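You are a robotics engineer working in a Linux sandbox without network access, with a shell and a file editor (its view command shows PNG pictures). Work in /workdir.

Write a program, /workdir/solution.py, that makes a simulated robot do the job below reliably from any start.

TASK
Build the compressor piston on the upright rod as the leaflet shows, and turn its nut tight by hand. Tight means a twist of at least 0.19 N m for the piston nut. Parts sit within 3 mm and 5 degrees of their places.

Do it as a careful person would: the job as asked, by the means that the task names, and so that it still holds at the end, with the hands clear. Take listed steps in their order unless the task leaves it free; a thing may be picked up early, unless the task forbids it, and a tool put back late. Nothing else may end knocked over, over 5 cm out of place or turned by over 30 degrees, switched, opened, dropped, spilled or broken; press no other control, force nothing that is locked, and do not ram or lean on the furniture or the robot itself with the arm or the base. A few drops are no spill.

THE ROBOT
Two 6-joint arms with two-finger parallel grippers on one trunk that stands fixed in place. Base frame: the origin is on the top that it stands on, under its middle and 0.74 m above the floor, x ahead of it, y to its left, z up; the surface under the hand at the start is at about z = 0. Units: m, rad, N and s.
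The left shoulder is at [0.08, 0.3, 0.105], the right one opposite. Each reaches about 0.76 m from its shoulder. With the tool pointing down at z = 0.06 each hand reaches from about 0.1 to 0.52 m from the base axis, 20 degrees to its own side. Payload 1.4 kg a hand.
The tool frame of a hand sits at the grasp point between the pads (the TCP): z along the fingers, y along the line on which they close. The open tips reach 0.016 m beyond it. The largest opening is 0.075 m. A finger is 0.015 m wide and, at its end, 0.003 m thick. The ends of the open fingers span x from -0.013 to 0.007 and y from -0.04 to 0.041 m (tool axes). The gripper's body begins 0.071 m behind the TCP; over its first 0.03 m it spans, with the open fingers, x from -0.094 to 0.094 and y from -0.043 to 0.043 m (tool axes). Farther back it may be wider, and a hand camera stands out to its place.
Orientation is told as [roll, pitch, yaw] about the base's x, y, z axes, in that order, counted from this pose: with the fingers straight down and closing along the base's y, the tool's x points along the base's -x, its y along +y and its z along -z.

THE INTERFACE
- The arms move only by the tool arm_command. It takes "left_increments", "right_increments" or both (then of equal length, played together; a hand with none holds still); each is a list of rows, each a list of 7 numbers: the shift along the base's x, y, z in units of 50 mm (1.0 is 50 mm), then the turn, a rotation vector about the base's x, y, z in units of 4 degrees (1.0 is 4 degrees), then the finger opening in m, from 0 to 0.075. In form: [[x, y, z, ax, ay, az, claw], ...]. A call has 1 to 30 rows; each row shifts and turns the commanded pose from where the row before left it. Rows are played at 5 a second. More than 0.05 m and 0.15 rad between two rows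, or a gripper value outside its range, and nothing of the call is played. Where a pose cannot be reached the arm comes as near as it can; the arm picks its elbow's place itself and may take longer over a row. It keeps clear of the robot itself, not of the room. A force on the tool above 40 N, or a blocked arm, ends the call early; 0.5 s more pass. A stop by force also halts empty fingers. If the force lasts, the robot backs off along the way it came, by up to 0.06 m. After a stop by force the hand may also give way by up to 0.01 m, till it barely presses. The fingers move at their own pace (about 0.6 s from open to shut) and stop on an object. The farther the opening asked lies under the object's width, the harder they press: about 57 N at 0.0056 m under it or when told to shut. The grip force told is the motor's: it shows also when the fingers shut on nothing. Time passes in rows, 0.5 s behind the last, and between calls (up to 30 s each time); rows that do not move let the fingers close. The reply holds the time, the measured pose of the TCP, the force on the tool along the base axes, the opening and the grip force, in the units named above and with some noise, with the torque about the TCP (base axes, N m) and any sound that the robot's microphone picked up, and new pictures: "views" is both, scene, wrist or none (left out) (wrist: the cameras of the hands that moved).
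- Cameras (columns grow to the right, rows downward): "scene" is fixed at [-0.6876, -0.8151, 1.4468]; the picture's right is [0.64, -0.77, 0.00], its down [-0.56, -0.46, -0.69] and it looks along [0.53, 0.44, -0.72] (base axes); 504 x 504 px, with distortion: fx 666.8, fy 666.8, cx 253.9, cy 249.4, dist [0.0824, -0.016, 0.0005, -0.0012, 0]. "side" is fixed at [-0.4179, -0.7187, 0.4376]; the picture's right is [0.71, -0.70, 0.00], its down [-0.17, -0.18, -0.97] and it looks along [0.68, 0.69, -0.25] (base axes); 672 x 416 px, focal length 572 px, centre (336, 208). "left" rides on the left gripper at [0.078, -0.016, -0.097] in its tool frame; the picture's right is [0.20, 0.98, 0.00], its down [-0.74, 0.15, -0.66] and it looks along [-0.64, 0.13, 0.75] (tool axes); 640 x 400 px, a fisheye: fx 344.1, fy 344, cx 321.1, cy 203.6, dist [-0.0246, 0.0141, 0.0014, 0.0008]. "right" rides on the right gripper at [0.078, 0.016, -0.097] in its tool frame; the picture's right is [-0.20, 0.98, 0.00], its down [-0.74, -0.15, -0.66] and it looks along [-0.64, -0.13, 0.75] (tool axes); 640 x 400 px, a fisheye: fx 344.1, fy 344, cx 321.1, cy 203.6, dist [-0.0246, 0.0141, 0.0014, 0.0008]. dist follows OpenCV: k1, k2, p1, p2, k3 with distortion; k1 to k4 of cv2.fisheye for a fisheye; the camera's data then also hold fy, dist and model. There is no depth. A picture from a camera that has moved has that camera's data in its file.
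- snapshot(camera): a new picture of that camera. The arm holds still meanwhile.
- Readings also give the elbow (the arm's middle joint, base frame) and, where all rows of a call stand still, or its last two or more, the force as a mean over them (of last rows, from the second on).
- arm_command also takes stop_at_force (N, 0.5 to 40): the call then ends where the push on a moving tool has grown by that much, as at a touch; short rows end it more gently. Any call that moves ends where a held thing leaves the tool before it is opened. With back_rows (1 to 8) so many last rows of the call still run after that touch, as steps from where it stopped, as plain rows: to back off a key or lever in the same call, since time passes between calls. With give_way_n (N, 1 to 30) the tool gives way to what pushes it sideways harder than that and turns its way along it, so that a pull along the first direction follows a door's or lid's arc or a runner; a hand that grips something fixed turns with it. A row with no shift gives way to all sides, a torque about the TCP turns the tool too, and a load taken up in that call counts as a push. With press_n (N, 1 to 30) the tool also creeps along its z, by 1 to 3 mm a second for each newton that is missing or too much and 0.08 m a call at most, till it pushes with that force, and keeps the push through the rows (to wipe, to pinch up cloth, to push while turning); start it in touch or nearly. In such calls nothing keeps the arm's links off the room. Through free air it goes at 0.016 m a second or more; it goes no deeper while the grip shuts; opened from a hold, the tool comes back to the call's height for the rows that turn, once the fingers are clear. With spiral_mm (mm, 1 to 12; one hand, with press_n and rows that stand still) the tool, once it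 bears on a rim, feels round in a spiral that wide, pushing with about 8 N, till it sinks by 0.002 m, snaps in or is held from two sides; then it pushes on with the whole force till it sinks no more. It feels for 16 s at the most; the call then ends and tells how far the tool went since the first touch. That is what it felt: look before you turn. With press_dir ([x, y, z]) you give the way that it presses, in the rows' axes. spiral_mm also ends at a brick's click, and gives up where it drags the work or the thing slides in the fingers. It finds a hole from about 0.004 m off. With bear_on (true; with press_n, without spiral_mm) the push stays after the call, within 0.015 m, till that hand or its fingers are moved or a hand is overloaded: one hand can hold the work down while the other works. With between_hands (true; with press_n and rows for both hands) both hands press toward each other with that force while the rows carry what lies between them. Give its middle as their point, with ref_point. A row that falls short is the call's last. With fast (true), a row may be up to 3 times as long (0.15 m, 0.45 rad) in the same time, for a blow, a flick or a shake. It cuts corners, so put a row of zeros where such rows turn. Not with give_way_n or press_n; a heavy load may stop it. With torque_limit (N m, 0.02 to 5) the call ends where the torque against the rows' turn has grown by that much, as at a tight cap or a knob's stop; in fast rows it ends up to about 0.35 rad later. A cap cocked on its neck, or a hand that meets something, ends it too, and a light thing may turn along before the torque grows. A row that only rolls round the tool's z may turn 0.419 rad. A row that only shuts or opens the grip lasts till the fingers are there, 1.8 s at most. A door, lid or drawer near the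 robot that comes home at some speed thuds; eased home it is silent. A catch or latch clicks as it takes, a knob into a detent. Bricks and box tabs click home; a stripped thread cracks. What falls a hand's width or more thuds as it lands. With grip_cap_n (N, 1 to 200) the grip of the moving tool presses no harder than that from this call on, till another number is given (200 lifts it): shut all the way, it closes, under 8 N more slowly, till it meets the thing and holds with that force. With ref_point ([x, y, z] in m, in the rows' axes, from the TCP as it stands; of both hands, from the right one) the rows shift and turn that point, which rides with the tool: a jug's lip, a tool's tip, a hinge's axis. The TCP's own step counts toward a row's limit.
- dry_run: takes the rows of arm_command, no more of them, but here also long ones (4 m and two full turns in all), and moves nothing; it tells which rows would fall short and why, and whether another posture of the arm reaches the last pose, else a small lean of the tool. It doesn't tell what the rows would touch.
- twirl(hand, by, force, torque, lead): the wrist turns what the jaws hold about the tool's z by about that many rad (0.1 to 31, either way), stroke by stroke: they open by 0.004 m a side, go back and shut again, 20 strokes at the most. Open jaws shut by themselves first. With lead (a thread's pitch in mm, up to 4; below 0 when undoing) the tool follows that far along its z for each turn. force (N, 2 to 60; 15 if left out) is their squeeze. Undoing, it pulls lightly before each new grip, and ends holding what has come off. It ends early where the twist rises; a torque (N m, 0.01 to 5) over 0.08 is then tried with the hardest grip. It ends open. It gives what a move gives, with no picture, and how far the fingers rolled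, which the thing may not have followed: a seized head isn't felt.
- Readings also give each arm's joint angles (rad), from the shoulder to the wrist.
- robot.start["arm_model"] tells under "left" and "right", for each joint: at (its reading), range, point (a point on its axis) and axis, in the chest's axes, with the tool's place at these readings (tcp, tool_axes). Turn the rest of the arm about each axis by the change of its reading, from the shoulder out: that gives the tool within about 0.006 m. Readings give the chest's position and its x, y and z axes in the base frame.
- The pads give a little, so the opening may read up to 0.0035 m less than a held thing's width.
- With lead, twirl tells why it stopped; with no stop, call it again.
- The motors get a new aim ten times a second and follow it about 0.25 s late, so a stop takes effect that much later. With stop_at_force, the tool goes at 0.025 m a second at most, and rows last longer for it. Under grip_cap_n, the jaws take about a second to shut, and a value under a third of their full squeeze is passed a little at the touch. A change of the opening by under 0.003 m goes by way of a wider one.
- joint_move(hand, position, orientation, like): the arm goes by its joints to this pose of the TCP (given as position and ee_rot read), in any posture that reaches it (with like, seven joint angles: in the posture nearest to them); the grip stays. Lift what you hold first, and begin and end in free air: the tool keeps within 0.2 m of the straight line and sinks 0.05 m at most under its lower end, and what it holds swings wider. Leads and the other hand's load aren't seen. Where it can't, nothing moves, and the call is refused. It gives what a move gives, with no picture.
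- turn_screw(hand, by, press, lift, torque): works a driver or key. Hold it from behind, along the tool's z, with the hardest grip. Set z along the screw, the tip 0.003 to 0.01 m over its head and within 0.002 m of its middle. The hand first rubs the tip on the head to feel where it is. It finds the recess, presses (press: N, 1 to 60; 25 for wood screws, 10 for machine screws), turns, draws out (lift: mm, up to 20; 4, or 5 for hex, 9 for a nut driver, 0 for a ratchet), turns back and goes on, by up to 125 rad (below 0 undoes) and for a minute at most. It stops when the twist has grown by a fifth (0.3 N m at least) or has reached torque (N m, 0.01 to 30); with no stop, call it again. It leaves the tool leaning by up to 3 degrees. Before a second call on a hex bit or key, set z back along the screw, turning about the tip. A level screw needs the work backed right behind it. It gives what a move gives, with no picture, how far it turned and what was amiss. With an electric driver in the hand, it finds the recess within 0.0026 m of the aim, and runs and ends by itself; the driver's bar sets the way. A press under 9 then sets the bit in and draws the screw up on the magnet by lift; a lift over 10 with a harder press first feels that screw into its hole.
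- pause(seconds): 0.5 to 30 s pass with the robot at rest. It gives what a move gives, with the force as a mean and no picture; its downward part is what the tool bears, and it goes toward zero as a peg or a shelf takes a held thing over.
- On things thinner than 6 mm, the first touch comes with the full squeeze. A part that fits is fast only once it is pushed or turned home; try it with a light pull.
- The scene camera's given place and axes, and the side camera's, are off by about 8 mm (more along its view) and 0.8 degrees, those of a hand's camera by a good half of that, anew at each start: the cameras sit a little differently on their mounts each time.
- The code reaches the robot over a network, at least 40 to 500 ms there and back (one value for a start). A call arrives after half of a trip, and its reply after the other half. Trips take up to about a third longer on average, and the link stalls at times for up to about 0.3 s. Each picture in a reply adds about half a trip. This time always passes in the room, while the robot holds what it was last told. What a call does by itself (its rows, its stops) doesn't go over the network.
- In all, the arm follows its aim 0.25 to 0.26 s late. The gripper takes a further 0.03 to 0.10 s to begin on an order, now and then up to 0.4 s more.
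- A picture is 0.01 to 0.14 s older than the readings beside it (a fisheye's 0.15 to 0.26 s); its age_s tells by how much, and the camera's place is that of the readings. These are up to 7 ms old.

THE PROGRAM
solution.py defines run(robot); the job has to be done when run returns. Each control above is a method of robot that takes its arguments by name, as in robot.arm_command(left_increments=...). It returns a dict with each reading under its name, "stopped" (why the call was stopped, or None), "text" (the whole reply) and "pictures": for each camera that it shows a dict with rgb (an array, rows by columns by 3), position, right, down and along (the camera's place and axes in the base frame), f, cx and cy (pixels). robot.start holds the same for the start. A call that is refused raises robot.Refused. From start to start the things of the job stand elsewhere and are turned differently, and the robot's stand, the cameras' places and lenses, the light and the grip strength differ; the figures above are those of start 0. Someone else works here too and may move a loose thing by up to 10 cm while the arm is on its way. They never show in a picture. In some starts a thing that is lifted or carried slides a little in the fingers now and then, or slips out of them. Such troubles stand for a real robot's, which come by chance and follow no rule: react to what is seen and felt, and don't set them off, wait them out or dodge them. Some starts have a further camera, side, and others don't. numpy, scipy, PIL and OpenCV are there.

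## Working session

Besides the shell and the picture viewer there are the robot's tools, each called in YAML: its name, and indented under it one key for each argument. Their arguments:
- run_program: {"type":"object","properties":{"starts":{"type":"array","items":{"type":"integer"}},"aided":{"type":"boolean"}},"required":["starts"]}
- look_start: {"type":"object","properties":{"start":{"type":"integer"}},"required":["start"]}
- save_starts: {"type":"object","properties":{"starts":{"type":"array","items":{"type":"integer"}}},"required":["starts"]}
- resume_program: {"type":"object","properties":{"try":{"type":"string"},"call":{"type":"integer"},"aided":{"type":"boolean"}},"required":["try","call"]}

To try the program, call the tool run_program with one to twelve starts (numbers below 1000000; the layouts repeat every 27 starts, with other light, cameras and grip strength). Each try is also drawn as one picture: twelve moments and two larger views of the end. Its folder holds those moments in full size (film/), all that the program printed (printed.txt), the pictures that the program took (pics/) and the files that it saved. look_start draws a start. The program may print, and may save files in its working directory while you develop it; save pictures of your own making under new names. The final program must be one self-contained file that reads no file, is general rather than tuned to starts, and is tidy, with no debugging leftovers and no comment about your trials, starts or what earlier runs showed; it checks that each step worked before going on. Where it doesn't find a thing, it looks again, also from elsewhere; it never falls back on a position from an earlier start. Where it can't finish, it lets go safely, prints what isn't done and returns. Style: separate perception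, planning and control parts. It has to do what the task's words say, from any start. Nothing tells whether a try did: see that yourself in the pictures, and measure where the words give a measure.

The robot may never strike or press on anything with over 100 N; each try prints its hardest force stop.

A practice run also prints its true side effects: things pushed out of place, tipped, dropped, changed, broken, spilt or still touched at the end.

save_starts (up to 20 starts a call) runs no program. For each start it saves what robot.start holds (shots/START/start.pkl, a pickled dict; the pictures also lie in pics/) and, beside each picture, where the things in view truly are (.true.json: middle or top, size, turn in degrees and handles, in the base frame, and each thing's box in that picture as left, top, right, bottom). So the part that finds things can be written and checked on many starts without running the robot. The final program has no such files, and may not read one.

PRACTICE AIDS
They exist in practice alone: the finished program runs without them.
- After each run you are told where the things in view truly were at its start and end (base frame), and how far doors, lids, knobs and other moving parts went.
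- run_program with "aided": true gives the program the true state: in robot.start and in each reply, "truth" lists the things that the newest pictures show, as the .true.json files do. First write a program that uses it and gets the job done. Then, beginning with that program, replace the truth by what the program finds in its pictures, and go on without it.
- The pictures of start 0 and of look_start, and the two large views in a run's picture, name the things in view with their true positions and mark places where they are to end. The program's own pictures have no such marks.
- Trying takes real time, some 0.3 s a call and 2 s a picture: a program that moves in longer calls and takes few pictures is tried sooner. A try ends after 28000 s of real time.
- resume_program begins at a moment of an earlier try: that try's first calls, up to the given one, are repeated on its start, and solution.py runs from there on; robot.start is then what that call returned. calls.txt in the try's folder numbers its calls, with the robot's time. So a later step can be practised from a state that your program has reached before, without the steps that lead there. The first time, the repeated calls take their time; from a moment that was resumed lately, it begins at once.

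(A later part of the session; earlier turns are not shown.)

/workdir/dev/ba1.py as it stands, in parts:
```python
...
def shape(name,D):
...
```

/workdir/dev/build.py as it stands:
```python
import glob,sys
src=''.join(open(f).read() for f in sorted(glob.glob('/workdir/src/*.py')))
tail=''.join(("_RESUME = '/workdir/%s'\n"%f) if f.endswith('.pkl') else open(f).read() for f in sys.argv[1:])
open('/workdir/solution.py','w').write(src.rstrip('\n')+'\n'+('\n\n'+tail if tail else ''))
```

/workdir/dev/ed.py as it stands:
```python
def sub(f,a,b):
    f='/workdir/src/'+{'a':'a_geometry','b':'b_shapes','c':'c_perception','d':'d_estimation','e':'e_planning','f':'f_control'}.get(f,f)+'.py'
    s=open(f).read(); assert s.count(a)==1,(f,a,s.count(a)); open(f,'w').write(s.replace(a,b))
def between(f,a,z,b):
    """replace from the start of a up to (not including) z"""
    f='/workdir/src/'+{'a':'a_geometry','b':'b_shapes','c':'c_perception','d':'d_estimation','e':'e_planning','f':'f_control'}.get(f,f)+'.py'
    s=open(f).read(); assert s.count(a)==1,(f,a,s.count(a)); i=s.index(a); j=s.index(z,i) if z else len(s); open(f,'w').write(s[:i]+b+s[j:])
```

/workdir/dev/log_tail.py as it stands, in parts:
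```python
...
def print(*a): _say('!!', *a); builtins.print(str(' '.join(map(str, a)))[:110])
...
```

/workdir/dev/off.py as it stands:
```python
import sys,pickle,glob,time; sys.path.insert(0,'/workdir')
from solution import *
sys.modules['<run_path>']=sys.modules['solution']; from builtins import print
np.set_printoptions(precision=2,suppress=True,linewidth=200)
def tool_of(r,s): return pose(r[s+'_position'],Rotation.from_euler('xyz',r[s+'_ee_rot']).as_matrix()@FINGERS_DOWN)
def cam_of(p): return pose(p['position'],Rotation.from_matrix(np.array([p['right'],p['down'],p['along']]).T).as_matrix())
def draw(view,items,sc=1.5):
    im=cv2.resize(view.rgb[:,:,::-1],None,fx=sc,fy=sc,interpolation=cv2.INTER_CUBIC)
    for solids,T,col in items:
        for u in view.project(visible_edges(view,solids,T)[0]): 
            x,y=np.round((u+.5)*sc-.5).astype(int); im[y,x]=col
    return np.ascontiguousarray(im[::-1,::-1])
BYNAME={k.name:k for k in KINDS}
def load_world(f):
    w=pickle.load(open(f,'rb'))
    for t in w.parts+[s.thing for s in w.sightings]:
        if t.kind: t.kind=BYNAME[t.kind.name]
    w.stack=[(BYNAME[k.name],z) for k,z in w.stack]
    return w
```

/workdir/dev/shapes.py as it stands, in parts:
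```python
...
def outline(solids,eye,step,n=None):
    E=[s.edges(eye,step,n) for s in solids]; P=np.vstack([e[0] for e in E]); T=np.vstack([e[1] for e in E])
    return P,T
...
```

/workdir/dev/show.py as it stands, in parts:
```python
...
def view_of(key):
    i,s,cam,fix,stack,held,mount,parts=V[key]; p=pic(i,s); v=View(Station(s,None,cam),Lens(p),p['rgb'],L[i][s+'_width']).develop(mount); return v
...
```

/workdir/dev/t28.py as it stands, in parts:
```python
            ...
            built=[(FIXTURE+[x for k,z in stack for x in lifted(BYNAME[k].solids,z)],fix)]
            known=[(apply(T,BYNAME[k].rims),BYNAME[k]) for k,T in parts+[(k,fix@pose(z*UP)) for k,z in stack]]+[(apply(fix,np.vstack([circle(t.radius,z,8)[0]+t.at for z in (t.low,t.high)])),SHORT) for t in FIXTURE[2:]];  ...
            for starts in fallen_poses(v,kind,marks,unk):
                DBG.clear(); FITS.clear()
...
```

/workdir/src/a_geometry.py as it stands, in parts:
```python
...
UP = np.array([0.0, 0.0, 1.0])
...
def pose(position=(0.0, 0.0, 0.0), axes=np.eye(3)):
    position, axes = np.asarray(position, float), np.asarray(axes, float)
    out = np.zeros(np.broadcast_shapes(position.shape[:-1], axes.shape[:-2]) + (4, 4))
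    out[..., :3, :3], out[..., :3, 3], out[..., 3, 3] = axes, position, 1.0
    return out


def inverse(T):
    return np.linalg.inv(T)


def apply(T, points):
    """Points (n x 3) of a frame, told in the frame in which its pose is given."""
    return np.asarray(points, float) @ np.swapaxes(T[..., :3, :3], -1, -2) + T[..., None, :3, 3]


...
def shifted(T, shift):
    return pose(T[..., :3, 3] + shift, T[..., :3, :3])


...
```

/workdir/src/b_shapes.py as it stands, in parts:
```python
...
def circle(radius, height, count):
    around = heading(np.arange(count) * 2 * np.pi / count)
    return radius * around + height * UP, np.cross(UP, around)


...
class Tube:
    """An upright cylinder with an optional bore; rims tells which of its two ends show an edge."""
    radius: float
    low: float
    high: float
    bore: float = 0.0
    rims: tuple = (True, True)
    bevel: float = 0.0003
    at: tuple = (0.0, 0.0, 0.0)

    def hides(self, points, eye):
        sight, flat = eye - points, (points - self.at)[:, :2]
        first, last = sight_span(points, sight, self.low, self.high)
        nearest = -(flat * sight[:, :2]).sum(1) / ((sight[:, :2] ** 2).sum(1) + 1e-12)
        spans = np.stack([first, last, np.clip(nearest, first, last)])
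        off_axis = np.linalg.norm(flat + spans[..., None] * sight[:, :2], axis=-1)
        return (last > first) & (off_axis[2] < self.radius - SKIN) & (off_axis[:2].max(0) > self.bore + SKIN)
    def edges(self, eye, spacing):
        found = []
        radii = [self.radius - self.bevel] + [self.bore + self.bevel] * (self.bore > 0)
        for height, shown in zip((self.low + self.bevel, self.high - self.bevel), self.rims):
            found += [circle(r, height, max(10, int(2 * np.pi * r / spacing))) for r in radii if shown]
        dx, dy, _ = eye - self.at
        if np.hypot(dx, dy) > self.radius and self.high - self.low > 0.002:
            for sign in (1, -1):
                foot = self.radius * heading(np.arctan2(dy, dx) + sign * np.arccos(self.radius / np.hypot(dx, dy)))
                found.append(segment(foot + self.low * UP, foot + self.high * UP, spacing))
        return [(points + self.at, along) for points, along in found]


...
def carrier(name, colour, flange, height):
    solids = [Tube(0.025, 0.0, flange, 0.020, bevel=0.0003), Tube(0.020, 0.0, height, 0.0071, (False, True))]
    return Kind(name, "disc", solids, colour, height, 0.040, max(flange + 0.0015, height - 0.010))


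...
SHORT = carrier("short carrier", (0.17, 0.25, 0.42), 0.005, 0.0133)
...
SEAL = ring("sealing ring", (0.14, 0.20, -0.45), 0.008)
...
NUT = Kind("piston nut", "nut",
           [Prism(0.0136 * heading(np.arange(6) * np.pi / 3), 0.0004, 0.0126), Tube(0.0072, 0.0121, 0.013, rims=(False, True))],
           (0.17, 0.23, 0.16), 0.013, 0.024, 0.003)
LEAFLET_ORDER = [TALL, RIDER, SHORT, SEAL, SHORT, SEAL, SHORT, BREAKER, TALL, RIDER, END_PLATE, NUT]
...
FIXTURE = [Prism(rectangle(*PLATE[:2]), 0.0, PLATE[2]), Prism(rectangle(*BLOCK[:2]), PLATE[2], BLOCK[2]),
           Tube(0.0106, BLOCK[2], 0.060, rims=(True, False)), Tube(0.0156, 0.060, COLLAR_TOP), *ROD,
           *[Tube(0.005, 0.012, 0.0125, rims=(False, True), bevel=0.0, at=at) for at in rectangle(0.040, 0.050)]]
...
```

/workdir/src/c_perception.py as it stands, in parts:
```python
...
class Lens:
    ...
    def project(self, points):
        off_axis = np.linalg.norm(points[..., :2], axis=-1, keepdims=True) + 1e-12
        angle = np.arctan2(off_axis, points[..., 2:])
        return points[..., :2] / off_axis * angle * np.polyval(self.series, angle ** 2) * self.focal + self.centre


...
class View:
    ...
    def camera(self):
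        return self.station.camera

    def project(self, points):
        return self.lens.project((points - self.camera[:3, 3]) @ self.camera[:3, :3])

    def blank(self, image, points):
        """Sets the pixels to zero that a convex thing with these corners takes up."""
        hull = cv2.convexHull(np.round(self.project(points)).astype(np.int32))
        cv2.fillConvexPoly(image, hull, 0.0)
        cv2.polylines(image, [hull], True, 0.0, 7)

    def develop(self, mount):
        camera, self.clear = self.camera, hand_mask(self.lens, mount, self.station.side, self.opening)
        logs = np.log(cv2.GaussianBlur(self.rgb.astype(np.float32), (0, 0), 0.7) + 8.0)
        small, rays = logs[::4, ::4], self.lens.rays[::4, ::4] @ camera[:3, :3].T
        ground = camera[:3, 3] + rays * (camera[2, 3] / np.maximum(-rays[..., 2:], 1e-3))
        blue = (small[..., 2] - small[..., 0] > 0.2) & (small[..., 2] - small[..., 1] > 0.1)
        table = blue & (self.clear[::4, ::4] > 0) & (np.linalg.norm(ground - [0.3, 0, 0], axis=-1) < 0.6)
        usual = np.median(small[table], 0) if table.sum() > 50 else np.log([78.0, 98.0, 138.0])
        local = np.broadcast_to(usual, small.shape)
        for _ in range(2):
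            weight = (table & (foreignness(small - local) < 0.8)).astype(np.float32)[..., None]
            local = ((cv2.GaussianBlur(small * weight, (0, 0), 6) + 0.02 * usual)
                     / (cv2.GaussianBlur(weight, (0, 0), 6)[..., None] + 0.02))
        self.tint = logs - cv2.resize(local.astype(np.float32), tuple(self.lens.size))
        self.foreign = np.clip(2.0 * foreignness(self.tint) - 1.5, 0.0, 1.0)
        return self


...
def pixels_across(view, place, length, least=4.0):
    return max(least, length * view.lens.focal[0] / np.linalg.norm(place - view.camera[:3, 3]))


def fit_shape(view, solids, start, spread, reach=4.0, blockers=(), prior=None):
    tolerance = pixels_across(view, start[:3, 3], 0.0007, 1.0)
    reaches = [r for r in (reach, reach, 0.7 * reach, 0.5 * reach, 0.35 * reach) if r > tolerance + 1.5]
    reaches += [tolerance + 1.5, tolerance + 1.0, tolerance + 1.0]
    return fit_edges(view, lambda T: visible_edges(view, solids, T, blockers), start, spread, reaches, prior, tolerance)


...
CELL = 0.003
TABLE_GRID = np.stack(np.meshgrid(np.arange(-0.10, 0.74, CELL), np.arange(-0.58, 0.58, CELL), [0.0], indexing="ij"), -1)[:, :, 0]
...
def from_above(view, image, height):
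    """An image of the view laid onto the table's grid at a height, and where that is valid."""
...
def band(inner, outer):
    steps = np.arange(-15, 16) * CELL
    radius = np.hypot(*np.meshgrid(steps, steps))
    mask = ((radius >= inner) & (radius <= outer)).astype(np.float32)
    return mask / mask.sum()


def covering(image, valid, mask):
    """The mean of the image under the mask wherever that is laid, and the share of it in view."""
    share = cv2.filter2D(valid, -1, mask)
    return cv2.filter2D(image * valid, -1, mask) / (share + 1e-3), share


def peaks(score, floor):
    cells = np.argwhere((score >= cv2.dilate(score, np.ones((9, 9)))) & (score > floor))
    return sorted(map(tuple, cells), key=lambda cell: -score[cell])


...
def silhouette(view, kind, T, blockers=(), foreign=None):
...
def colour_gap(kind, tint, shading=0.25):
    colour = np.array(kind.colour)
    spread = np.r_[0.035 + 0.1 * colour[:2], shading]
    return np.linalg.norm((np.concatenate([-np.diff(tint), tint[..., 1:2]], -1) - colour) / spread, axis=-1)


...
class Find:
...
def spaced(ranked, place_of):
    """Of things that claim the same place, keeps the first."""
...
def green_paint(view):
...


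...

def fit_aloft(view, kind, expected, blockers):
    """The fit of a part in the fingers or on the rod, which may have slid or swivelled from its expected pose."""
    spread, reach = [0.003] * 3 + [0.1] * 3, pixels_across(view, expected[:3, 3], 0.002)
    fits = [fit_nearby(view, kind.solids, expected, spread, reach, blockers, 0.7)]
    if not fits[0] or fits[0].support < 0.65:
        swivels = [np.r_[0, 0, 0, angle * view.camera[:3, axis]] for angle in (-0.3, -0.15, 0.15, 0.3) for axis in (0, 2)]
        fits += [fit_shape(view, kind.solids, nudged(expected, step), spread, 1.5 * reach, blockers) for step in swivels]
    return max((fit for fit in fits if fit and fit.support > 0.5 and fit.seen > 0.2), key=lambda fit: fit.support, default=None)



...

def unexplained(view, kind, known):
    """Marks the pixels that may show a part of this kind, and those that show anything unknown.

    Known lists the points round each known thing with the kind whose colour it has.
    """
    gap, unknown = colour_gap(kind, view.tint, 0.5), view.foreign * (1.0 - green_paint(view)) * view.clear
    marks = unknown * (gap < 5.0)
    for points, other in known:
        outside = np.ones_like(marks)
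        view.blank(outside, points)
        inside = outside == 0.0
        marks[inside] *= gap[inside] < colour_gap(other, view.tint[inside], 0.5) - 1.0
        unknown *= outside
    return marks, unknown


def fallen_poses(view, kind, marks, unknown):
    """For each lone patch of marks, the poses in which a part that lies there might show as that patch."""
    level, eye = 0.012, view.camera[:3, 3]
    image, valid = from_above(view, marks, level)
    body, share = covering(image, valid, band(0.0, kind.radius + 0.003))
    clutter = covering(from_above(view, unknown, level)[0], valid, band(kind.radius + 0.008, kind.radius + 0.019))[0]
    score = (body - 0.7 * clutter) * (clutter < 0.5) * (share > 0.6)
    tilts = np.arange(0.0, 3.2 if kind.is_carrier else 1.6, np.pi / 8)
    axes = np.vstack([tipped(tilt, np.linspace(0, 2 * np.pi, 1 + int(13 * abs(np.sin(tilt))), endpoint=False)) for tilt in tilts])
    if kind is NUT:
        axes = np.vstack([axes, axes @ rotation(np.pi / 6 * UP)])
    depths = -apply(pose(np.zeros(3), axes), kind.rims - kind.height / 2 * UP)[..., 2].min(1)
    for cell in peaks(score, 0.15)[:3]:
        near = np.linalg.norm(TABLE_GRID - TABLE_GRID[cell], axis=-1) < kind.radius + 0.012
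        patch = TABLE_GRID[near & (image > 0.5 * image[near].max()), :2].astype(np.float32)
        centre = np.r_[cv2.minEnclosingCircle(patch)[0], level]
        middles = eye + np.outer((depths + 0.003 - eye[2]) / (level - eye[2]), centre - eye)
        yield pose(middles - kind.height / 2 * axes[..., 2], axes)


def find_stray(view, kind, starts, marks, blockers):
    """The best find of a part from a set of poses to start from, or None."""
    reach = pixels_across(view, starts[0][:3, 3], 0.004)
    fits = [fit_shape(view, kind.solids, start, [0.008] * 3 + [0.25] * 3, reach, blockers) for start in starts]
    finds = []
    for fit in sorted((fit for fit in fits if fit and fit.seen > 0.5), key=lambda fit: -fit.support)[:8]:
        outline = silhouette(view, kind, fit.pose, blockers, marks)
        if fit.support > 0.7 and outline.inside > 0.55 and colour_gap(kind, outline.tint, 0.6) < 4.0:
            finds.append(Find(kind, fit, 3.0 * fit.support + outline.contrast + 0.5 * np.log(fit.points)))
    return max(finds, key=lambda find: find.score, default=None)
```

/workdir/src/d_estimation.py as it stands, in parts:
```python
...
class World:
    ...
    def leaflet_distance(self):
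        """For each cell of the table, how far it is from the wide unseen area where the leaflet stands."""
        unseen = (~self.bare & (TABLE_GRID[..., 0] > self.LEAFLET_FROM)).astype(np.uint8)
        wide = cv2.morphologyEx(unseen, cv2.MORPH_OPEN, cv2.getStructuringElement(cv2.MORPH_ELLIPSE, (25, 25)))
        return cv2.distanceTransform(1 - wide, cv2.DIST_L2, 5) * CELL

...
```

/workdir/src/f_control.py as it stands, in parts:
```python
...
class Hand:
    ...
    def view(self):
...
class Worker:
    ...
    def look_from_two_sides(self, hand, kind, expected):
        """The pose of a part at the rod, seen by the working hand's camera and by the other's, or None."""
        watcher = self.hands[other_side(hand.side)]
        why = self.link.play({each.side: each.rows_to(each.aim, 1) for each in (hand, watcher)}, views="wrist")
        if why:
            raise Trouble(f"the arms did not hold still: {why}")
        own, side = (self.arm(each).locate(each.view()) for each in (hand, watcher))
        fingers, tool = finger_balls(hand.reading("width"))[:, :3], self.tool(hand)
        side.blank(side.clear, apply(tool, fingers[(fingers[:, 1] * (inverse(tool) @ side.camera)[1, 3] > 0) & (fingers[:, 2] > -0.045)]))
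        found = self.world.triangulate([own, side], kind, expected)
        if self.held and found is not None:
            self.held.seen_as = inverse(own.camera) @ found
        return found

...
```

View /workdir/dev/t.png

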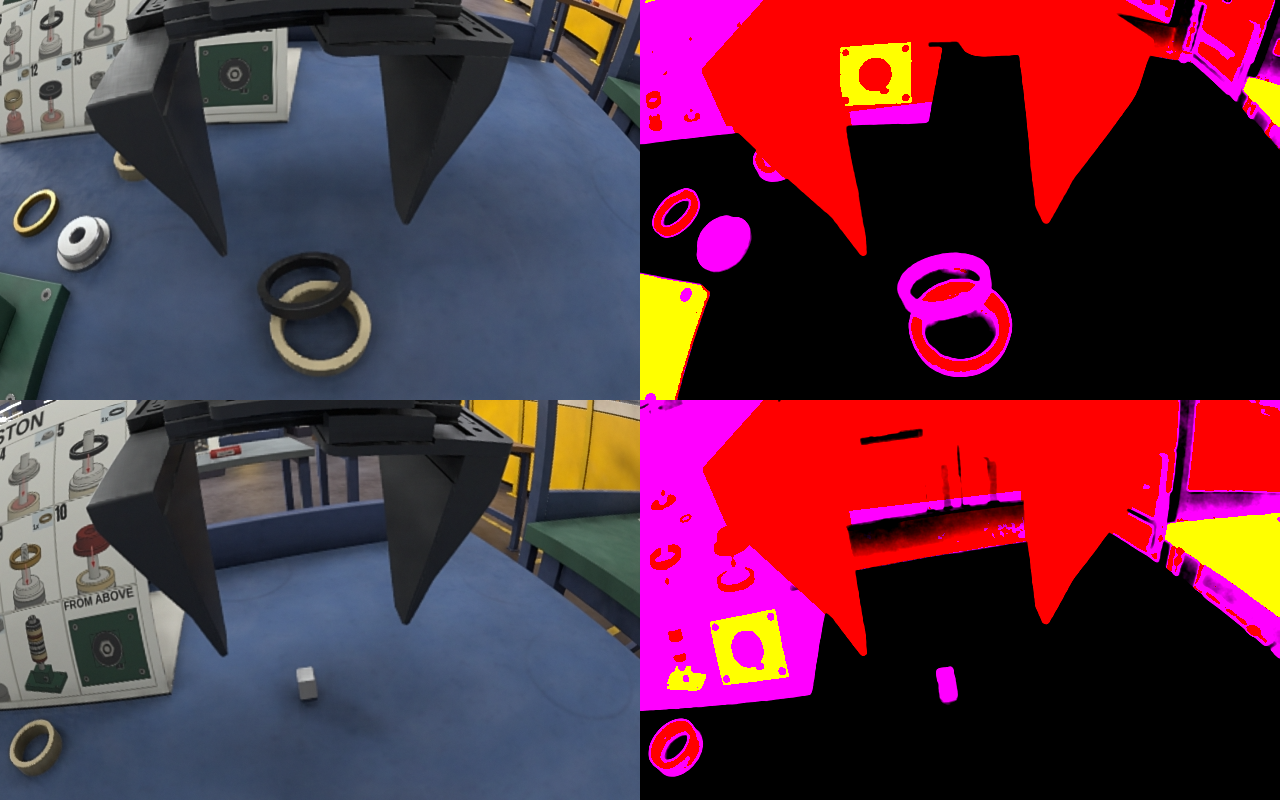

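```bash
cd /workdir && export OMP_NUM_THREADS=1 && cat > dev/t29.py <<'E'
from show import *
ims=[]
for key in sys.argv[2:]:
    v=view_of(key); i,s,cam,fix,stack,held,mount,parts=V[key]; kind=SEAL
    known=[(apply(T,BYNAME[k].rims),BYNAME[k]) for k,T in parts+[(k,fix@pose(z*UP)) for k,z in stack]]+[(apply(fix,np.vstack([circle(t.radius,z,8)[0]+t.at for z in (t.low,t.high)])),SHORT) for t in FIXTURE[2:]]
    marks,unk=unexplained(v,SEAL,known)
    image,valid=from_above(v,marks,0.012); u=from_above(v,unk,0.012)[0]
    body, share = covering(image, valid, band(0.0, kind.radius + 0.003)); clutter = covering(u, valid, band(kind.radius + 0.008, kind.radius + 0.019))[0]
    score = (body - 0.7 * clutter) * (clutter < 0.5) * (share > 0.6)
    print([(TABLE_GRID[c][:2],round(body[c],2),round(clutter[c],2)) for c in peaks(score,0.15)[:6]])
    ims.append(np.hstack([(np.dstack([image,valid*.5,u])[::-1,::-1]*255).astype(np.uint8),(np.dstack([score.clip(0,1)]*3)[::-1,::-1]*255).astype(np.uint8)]))
cv2.imwrite('dev/t.png',np.vstack(ims))
E
python dev/t29.py runs/016_start3 59r 123r
```

```text
[(array([ 0.58, -0.17]), np.float32(0.96), np.float32(0.21)), (array([0.59, 0.05]), np.float32(0.94), np.float32(0.5)), (array([0.59, 0.15]), np.float32(0.89), np.float32(0.49)), (array([ 0.4 , -0.22]), np.float32(0.48), np.float32(0.0)), (array([0.46, 0.02]), np.float32(0.17), np.float32(0.0))]
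[(array([ 0.74, -0.09]), np.float32(0.87), np.float32(0.38)), (array([ 0.67, -0.18]), np.float32(0.94), np.float32(0.49)), (array([ 0.59, -0.18]), np.float32(0.77), np.float32(0.29)), (array([ 0.65, -0.12]), np.float32(0.68), np.float32(0.21)), (array([ 0.58, -0.09]), np.float32(0.73), np.float32(0.29)), (array([ 0.58, -0.01]), np.float32(0.86), np.float32(0.49))]
```

View /workdir/dev/t.png

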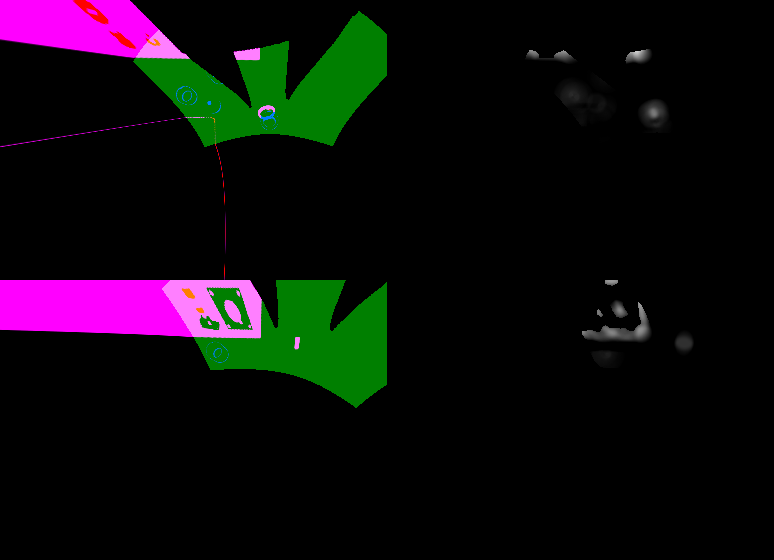

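```bash
cd /workdir && export OMP_NUM_THREADS=1 && PYTHONPATH=dev python - <<'E'
from ed import *
between('c','def unexplained(view, kind, known):','''    tilts = np.arange(0.0, 3.2''','''def unexplained(view, kind, fixture, known):
    """Marks the pixels that show something unknown, and those of them that may show a part of this kind.

    Known lists the points round each known thing with the kind whose colour it has.
    """
    corners = [prism.corners + height * UP for prism in FIXTURE[:2] for height in (prism.low, prism.high)]
    unknown = view.foreign * view.clear * (1.0 - green_paint(view) * view.region(apply(fixture, np.vstack(corners))))
    gap = colour_gap(kind, view.tint, 0.5)
    for points, other in known:
        inside = view.region(points)
        unknown[inside] *= gap[inside] < colour_gap(other, view.tint[inside], 0.5) - 1.0
    return unknown, unknown * (gap < 5.0)


def fallen_poses(view, kind, unknown, marks):
    """For each lone patch of marks, the poses in which a part that lies there might show as that patch."""
    level, eye = 0.012, view.camera[:3, 3]
    image, valid = from_above(view, unknown, level)
    wide = cv2.erode(((image > 0.3) | (valid == 0)).astype(np.uint8), disc(0.036))
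    image = from_above(view, marks, level)[0] * (1 - cv2.dilate(wide, disc(0.042)))
    body, share = covering(image, valid, band(0.0, kind.radius + 0.003))
    score = (body - covering(image, valid, band(kind.radius + 0.008, kind.radius + 0.019))[0]) * (share > 0.6)
''')
sub('c','''def covering(image''','''def disc(radius):
    return cv2.getStructuringElement(cv2.MORPH_ELLIPSE, (2 * round(radius / CELL) + 1,) * 2)


def covering(image''')
sub('d','cv2.getStructuringElement(cv2.MORPH_ELLIPSE, (25, 25))','disc(0.036)')
between('c','    def blank(self, image, points):','    def develop(','''    def region(self, points):
        """The pixels that a convex thing with these corners takes up."""
        hull, image = cv2.convexHull(np.round(self.project(points)).astype(np.int32)), np.zeros(self.rgb.shape[:2], np.uint8)
        return cv2.polylines(cv2.fillConvexPoly(image, hull, 1), [hull], True, 1, 7) > 0

''')
sub('f','''side.blank(side.clear, apply(tool, fingers[(fingers[:, 1] * (inverse(tool) @ side.camera)[1, 3] > 0) & (fingers[:, 2] > -0.045)]))''',
'''in_front = (fingers[:, 1] * (inverse(tool) @ side.camera)[1, 3] > 0) & (fingers[:, 2] > -0.045)
        side.clear[side.region(apply(tool, fingers[in_front]))] = 0.0''')
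sub('c','if fit.support > 0.7 and outline.inside > 0.55 and colour_gap(kind, outline.tint, 0.6) < 4.0:','if fit.support > 0.65 and outline.contrast > 0.6 and colour_gap(kind, outline.tint, 0.6) < 4.0:')
sub('b','''    """An upright cylinder with an optional bore; rims tells which of its two ends show an edge."""''','''    """An upright cylinder with an optional bore. Rims and mouths tell at which end its wall and its bore show an edge."""''')
sub('b','''    rims: tuple = (True, True)
''','''    rims: tuple = (True, True)
    mouths: tuple = (True, True)
''')
between('b','''        found = []
        radii =''','''        dx, dy, _ =''','''        found = []
        for height, rim, mouth in zip((self.low + self.bevel, self.high - self.bevel), self.rims, self.mouths):
            radii = [self.radius - self.bevel] * rim + [self.bore + self.bevel] * (mouth and self.bore > 0)
            found += [circle(radius, height, max(10, int(2 * np.pi * radius / spacing))) for radius in radii]
''')
sub('b','Tube(0.025, 0.0, flange, 0.020, bevel=0.0003), Tube(0.020, 0.0, height, 0.0071, (False, True))','Tube(0.025, 0.0, flange, 0.020, mouths=(False, True)), Tube(0.020, 0.0, height, 0.0071, rims=(False, True))')
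sub('b','''0.0004, 0.0126), Tube(0.0072, 0.0121, 0.013, rims=(False, True))],''','''0.0004, 0.0126),
            Tube(0.0072, 0.0121, 0.013, rims=(False, True)), Tube(0.0072, 0.0, 0.0009, rims=(True, False))],''')
sub('c','''def fit_aloft(''','''
def fit_aloft(''')
E
python dev/build.py; sed -i 's/marks,unk=unexplained(v,kind,known)/unk,marks=unexplained(v,kind,fix,known)/; s/fallen_poses(v,kind,marks,unk)/fallen_poses(v,kind,unk,marks)/' dev/t28.py
python dev/t28.py runs/016_start3 > /tmp/a.txt 2>&1 & python dev/t28.py runs/016_start4 runs/016_start7 > /tmp/b.txt 2>&1; wait; cat /tmp/a.txt /tmp/b.txt | sed 's/  */ /g'
```

```text
start3 sealing ring [ 57.7 -230.6 14. ] 156
 59 2s -[-4 2] ['t64 sup0.58 in0.44 gap1.5']
 61 4s -[11 2] ['t52 sup0.67 in0.60 gap0.5'] -[11 2] ['t52 sup0.67 in0.60 gap0.5']
 63 2s -[-3 4] ['t65 sup0.55 in0.59 gap0.5']
start3 piston nut [ 204.2 -324.4 12. ] 90
 123 4s [-1 7 5] t90 sup 0.98 in 0.98 ar 0.00
 125 4s [1 6 6] t81 sup 0.96 in 1.00 ar 0.01
 127 3s [1 6 7] t85 sup 0.87 in 0.93 ar 0.02
start3 short carrier [-73. 58.2 13. ] 15
 193 9s [1 5 1] t17 sup 0.83 in 0.95 ar 0.00 -[ 87 -107] ['t148 sup0.65 in0.23 gap3.9'] -[ 59 -93] ['t78 sup0.43 in0.29 gap7.2']
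 195 4s [2 5 2] t15 sup 0.87 in 0.99 ar 0.00
 197 10s [0 4 2] t17 sup 0.94 in 0.99 ar 0.01 -[ 56 -99] ['t45 sup0.39 in0.29 gap4.0'] -[ 44 -90] ['t136 sup0.40 in0.34 gap3.6']
start3 end plate [200.2 -78.5 5. ] 0
 301 5s [2 4 0] t1 sup 0.92 in 0.97 ar 0.29 -[ 11 -247] ['t55 sup0.31 in0.41 gap3.6'] -[ 11 -247] ['t55 sup0.31 in0.41 gap3.6']
 303 5s [ 3 5 -1] t1 sup 0.93 in 0.95 ar 0.23 -[-107 -149] ['t82 sup0.44 in0.52 gap0.8'] -[ 12 -243] ['t76 sup0.33 in0.45 gap0.7']
start3 tall carrier [59.8 41.1 18. ] 21
 374 4s [2 5 0] t20 sup 0.80 in 0.99 ar 0.00
 376 5s [2 5 0] t21 sup 0.86 in 1.00 ar 0.00
 379 0s
start3 breaker ring [89.7 32. 18. ] 36
 396 5s [2 4 0] t36 sup 0.97 in 1.00 ar 0.00 [2 4 0] t36 sup 0.97 in 1.00 ar 0.00
 398 5s [2 5 0] t36 sup 0.96 in 1.00 ar 0.00 [2 5 0] t36 sup 0.96 in 1.00 ar 0.00
 401 5s [2 5 0] t36 sup 0.92 in 0.99 ar 0.00 -[-162 37] ['t2 sup0.56 in0.42 gap5.6'] -[ 4 193] ['t89 sup0.67 in0.43 gap3.7']
start3 end plate [ 201.6 -160.7 5. ] 0
 433 5s [3 6 0] t1 sup 0.92 in 0.96 ar 0.28 -[ 11 -161] ['t41 sup0.26 in0.36 gap4.5'] -[ 11 -161] ['t41 sup0.26 in0.36 gap4.5']
 435 5s [2 5 1] t0 sup 0.94 in 0.93 ar 0.25 [-120 -57 18] t39 sup 0.68 in 0.66 ar 0.00 -[ 14 -160] ['t101 sup0.48 in0.64 gap0.9']
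start4 short carrier [ 73.1 -90.8 11. ] 11
 338 5s [-12 6 1] t13 sup 0.85 in 0.97 ar 0.03
 340 0s
 342 12s [-10 6 -6] t168 sup 0.89 in 0.99 ar 0.02 -[ 10 -10] ['t67 sup0.54 in0.51 gap0.3'] -[-23 11] ['t65 sup0.56 in0.69 gap0.6']
start4 rider band [ 85.2 -33.1 13. ] 165
 359 5s [-13 6 1] t15 sup 0.93 in 1.00 ar 0.20 -[-16 -50] ['t19 sup0.60 in0.52 gap2.8']
 362 7s -[-20 -44] ['t69 sup0.54 in0.70 gap3.2'] -[ -45 -117] ['t25 sup0.40 in0.87 gap3.1'] -[-37 -93] ['t37 sup0.54 in0.61 gap3.1']
 365 6s -[-21 -48] ['t35 sup0.73 in0.64 gap2.5'] -[-12 1] ['t40 sup0.55 in0.91 gap1.0'] -[-38 38] ['t52 sup0.81 in0.51 gap4.3']
start4 tall carrier [-52.2 14.1 17. ] 156
 382 4s [-14 6 4] t158 sup 0.76 in 0.99 ar 0.00
 384 0s
 386 4s [-14 5 2] t159 sup 0.73 in 0.99 ar 0.00
start4 piston nut [ 56.5 -67.9 21. ] 13
 404 12s -[ 0 -20] ['t53 sup0.65 in0.97 gap1.0'] -[30 53] ['t34 sup0.66 in0.93 gap2.9'] -[ 0 55] ['t47 sup0.75 in0.92 gap4.6']
 406 12s -[-15 323] ['t54 sup0.52 in0.88 gap1.0'] -[26 55] ['t53 sup0.61 in0.99 gap4.2'] -[ 6 37] ['t60 sup0.65 in0.93 gap4.7']
 408 11s -[ -2 -23] ['t57 sup0.60 in0.97 gap1.0'] -[30 30] ['t9 sup0.80 in0.98 gap4.0'] -[13 13] ['t47 sup0.81 in0.87 gap1.7']
start4 short carrier [ 66.2 -24.1 20. ] 4
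 439 10s -[ 2 -51] ['t67 sup0.54 in0.98 gap1.0'] -[ 9 130] ['t47 sup0.44 in1.00 gap2.7'] -[-84 208] ['t137 sup0.45 in0.91 gap1.1']
 441 9s -[12 0] ['t107 sup0.55 in0.79 gap0.9'] -[ -17 -149] ['t68 sup0.45 in0.88 gap1.7'] -[ -3 -64] ['t19 sup0.68 in0.89 gap0.8']
 444 9s [ -5 -61 -8] t13 sup 0.79 in 0.96 ar 0.18 -[17 3] ['t174 sup0.56 in0.95 gap1.0'] -[-21 55] []
start7 tall carrier [ -57.7 -260.6 10. ] 180
 60 4s [-23 0 3] t180 sup 0.73 in 0.98 ar 0.00
 62 0s
 64 3s [-22 -1 1] t178 sup 0.79 in 0.98 ar 0.00
start7 piston nut [ 97.9 -50.5 12. ] 90
 119 10s -[-151 -168] ['t40 sup0.65 in0.81 gap0.3'] -[ 49 103] ['t49 sup0.47 in0.56 gap4.0'] -[20 9] ['t86 sup0.75 in0.35 gap1.8']
 121 11s -[21 12] ['t88 sup0.88 in0.39 gap1.7'] -[21 12] ['t88 sup0.88 in0.39 gap1.7'] -[21 12] ['t88 sup0.88 in0.39 gap1.7']
 123 7s -[-167 -172] ['t88 sup0.57 in1.00 gap1.0'] [20 7 4] t75 sup 0.83 in 0.66 ar 0.04
start7 breaker ring [ 36.1 127.6 14. ] 11
 282 3s [ 60 -292 8] t24 sup 0.83 in 0.99 ar 0.18 [18 9 0] t11 sup 0.89 in 0.93 ar 0.00
 284 2s [18 9 1] t11 sup 0.87 in 0.93 ar 0.00
 286 3s -[ 140 -248] ['t104 sup0.56 in0.40 gap4.3'] [24 7 -7] t17 sup 0.70 in 0.78 ar 0.01
```

```bash
cd /workdir && export OMP_NUM_THREADS=1 && PYTHONPATH=dev python - <<'E'
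from ed import *
between('c','def find_stray(view, kind, starts, marks, blockers):',None,'''def find_stray(view, kind, starts, marks, blockers):
    """The best find of a part from a set of poses to start from, or None."""
    middle = kind.middle(starts[0])
    asides = 0.2 * kind.radius * circle(1.0, 0.0, 6)[0] @ view.camera[:3, :3].T

    def overlap(T):
        return silhouette(view, kind, T, (), marks).contrast

    starts = [max([start, *shifted(start, asides)], key=overlap) for start in sorted(starts, key=lambda T: -overlap(T))[:36]]
    fits = [fit_shape(view, kind.solids, start, [0.008] * 3 + [0.25] * 3, pixels_across(view, middle, 0.004), blockers)
            for start in starts]
    finds = []
    for fit in filter(lambda fit: fit and fit.seen > 0.65 and fit.support > 0.68, fits):
        outline = silhouette(view, kind, fit.pose, blockers, marks)
        if outline.contrast > 0.6 and colour_gap(kind, outline.tint, 0.6) < 4.0:
            finds.append(Find(kind, fit, 3.0 * fit.support + outline.contrast + 0.8 * np.log(fit.points)))
    return max(finds, key=lambda find: find.score, default=None)
''')
sub('c','''    for cell in peaks(score, 0.15)[:3]:
''','''    for cell in spaced(peaks(score, 0.15), lambda cell: TABLE_GRID[cell])[:3]:
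''')
E
python dev/build.py; sed -i 's/if f is not None and not DBG and FITS: x=max((x for x in FITS if x and x.seen>0.5),key=lambda x:x.support); DBG.*/pass/; s/,DBG))$/,max([(round(x.support,2),round(np.degrees(tilt_of(x.pose))),round(float(x.seen),1)) for x in FITS if x and x.seen>.5],default=0)))/' dev/t28.py; sed -i 's/round(x.support,2)/round(float(x.support),2)/' dev/t28.py
python dev/t28.py runs/016_start3 > /tmp/a.txt 2>&1 & python dev/t28.py runs/016_start4 runs/016_start7 > /tmp/b.txt 2>&1; wait; cat /tmp/a.txt /tmp/b.txt | sed 's/  */ /g; s/ -\[[^]]*[0-9][0-9][0-9][^]]*\] ([^)]*)//g' | tr '\n' ' ' | sed 's/ start/\nstart/g'
```

```text
start3 sealing ring [ 57.7 -230.6 14. ] 156  59 2s [0 4 1] t17 sup 0.74 in 0.78 ar 0.03  61 2s -[11 2] (0.71, 52, 0.5)  63 2s -[-3 4] (0.67, 16, 0.8)
start3 piston nut [ 204.2 -324.4 12. ] 90  123 3s [-1 7 5] t90 sup 0.98 in 0.98 ar 0.00  125 4s [1 6 6] t81 sup 0.96 in 1.00 ar 0.01  127 3s [-1 6 6] t94 sup 0.86 in 0.94 ar 0.01
start3 short carrier [-73. 58.2 13. ] 15  193 7s [1 5 1] t17 sup 0.84 in 0.95 ar 0.00 -[ 59 -93] (0.47, 88, 0.6)  195 3s [2 5 2] t15 sup 0.87 in 0.99 ar 0.00  197 5s [0 4 2] t16 sup 0.93 in 0.99 ar 0.01 -[ 56 -99] (0.34, 87, 0.7)
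start3 end plate [200.2 -78.5 5. ] 0  301 5s [2 4 0] t1 sup 0.92 in 0.97 ar 0.29  303 6s [ 3 5 -1] t1 sup 0.93 in 0.95 ar 0.23
start3 tall carrier [59.8 41.1 18. ] 21  374 3s [2 5 0] t20 sup 0.79 in 0.99 ar 0.00  376 3s [2 5 0] t21 sup 0.86 in 1.00 ar 0.00  379 0s
start3 breaker ring [89.7 32. 18. ] 36  396 4s [2 4 0] t36 sup 0.97 in 1.00 ar 0.00  398 4s [2 4 0] t36 sup 0.95 in 1.00 ar 0.00  401 8s -[ 9 22] (0.6, 44, 1.0)
start3 end plate [ 201.6 -160.7 5. ] 0  433 7s [3 6 0] t1 sup 0.92 in 0.96 ar 0.28  435 9s [2 5 1] t0 sup 0.94 in 0.93 ar 0.25
start4 short carrier [ 73.1 -90.8 11. ] 11  338 4s [-12 6 1] t13 sup 0.85 in 0.97 ar 0.03  340 0s  342 9s [-12 6 3] t8 sup 0.79 in 1.00 ar 0.02 -[ 10 -10] (0.52, 66, 0.7) -[-23 11] (0.68, 168, 0.5)
start4 rider band [ 85.2 -33.1 13. ] 165  359 5s [-13 6 1] t15 sup 0.93 in 1.00 ar 0.20 -[-16 -50] (0.64, 1, 0.9)  362 7s -[-20 -44] (0.52, 48, 1.0) [-13 8 1] t14 sup 0.96 in 1.00 ar 0.18  365 7s -[-21 -48] (0.57, 5, 0.9) -[-12 1] (0.67, 6, 0.6) -[-38 38] (0.69, 51, 0.9)
start4 tall carrier [-52.2 14.1 17. ] 156  382 3s [-14 5 3] t155 sup 0.77 in 0.98 ar 0.00  384 0s  386 3s [-14 4 2] t159 sup 0.72 in 0.99 ar 0.00
start4 piston nut [ 56.5 -67.9 21. ] 13  404 8s -[ 0 -20] (0.65, 53, 1.0) -[30 53] (0.65, 39, 1.0) -[ 0 55] (0.75, 52, 0.5)  406 8s -[26 55] (0.62, 53, 1.0) -[ 6 37] (0.72, 62, 0.9)  408 14s -[ -2 -23] (0.61, 48, 1.0) -[30 30] (0.82, 9, 0.5) -[-79 73] (0.52, 85, 0.5)
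start4 short carrier [ 66.2 -24.1 20. ] 4  439 10s [ -5 -59 -8] t12 sup 0.73 in 1.00 ar 0.23  441 12s -[12 0] (0.54, 126, 1.0) -[ -3 -64] (0.59, 22, 0.7)  444 9s [ -5 -61 -8] t13 sup 0.78 in 0.96 ar 0.18 -[17 3] (0.58, 170, 0.8) -[-21 55] 0
start7 tall carrier [ -57.7 -260.6 10. ] 180  60 5s [-23 0 3] t179 sup 0.74 in 0.99 ar 0.00  62 0s  64 5s [-22 -1 1] t178 sup 0.79 in 0.98 ar 0.00
start7 piston nut [ 97.9 -50.5 12. ] 90  119 10s -[20 9] (0.58, 47, 0.8)  121 3s -[21 12] (0.9, 88, 1.0)  123 6s [17 9 4] t94 sup 0.82 in 0.72 ar 0.00
start7 breaker ring [ 36.1 127.6 14. ] 11  282 4s [ 60 -292 8] t24 sup 0.83 in 0.99 ar 0.18 [18 9 0] t11 sup 0.89 in 0.93 ar 0.00  284 3s [18 9 1] t11 sup 0.87 in 0.93 ar 0.00  286 4s [24 7 -7] t17 sup 0.70 in 0.78 ar 0.01 
```

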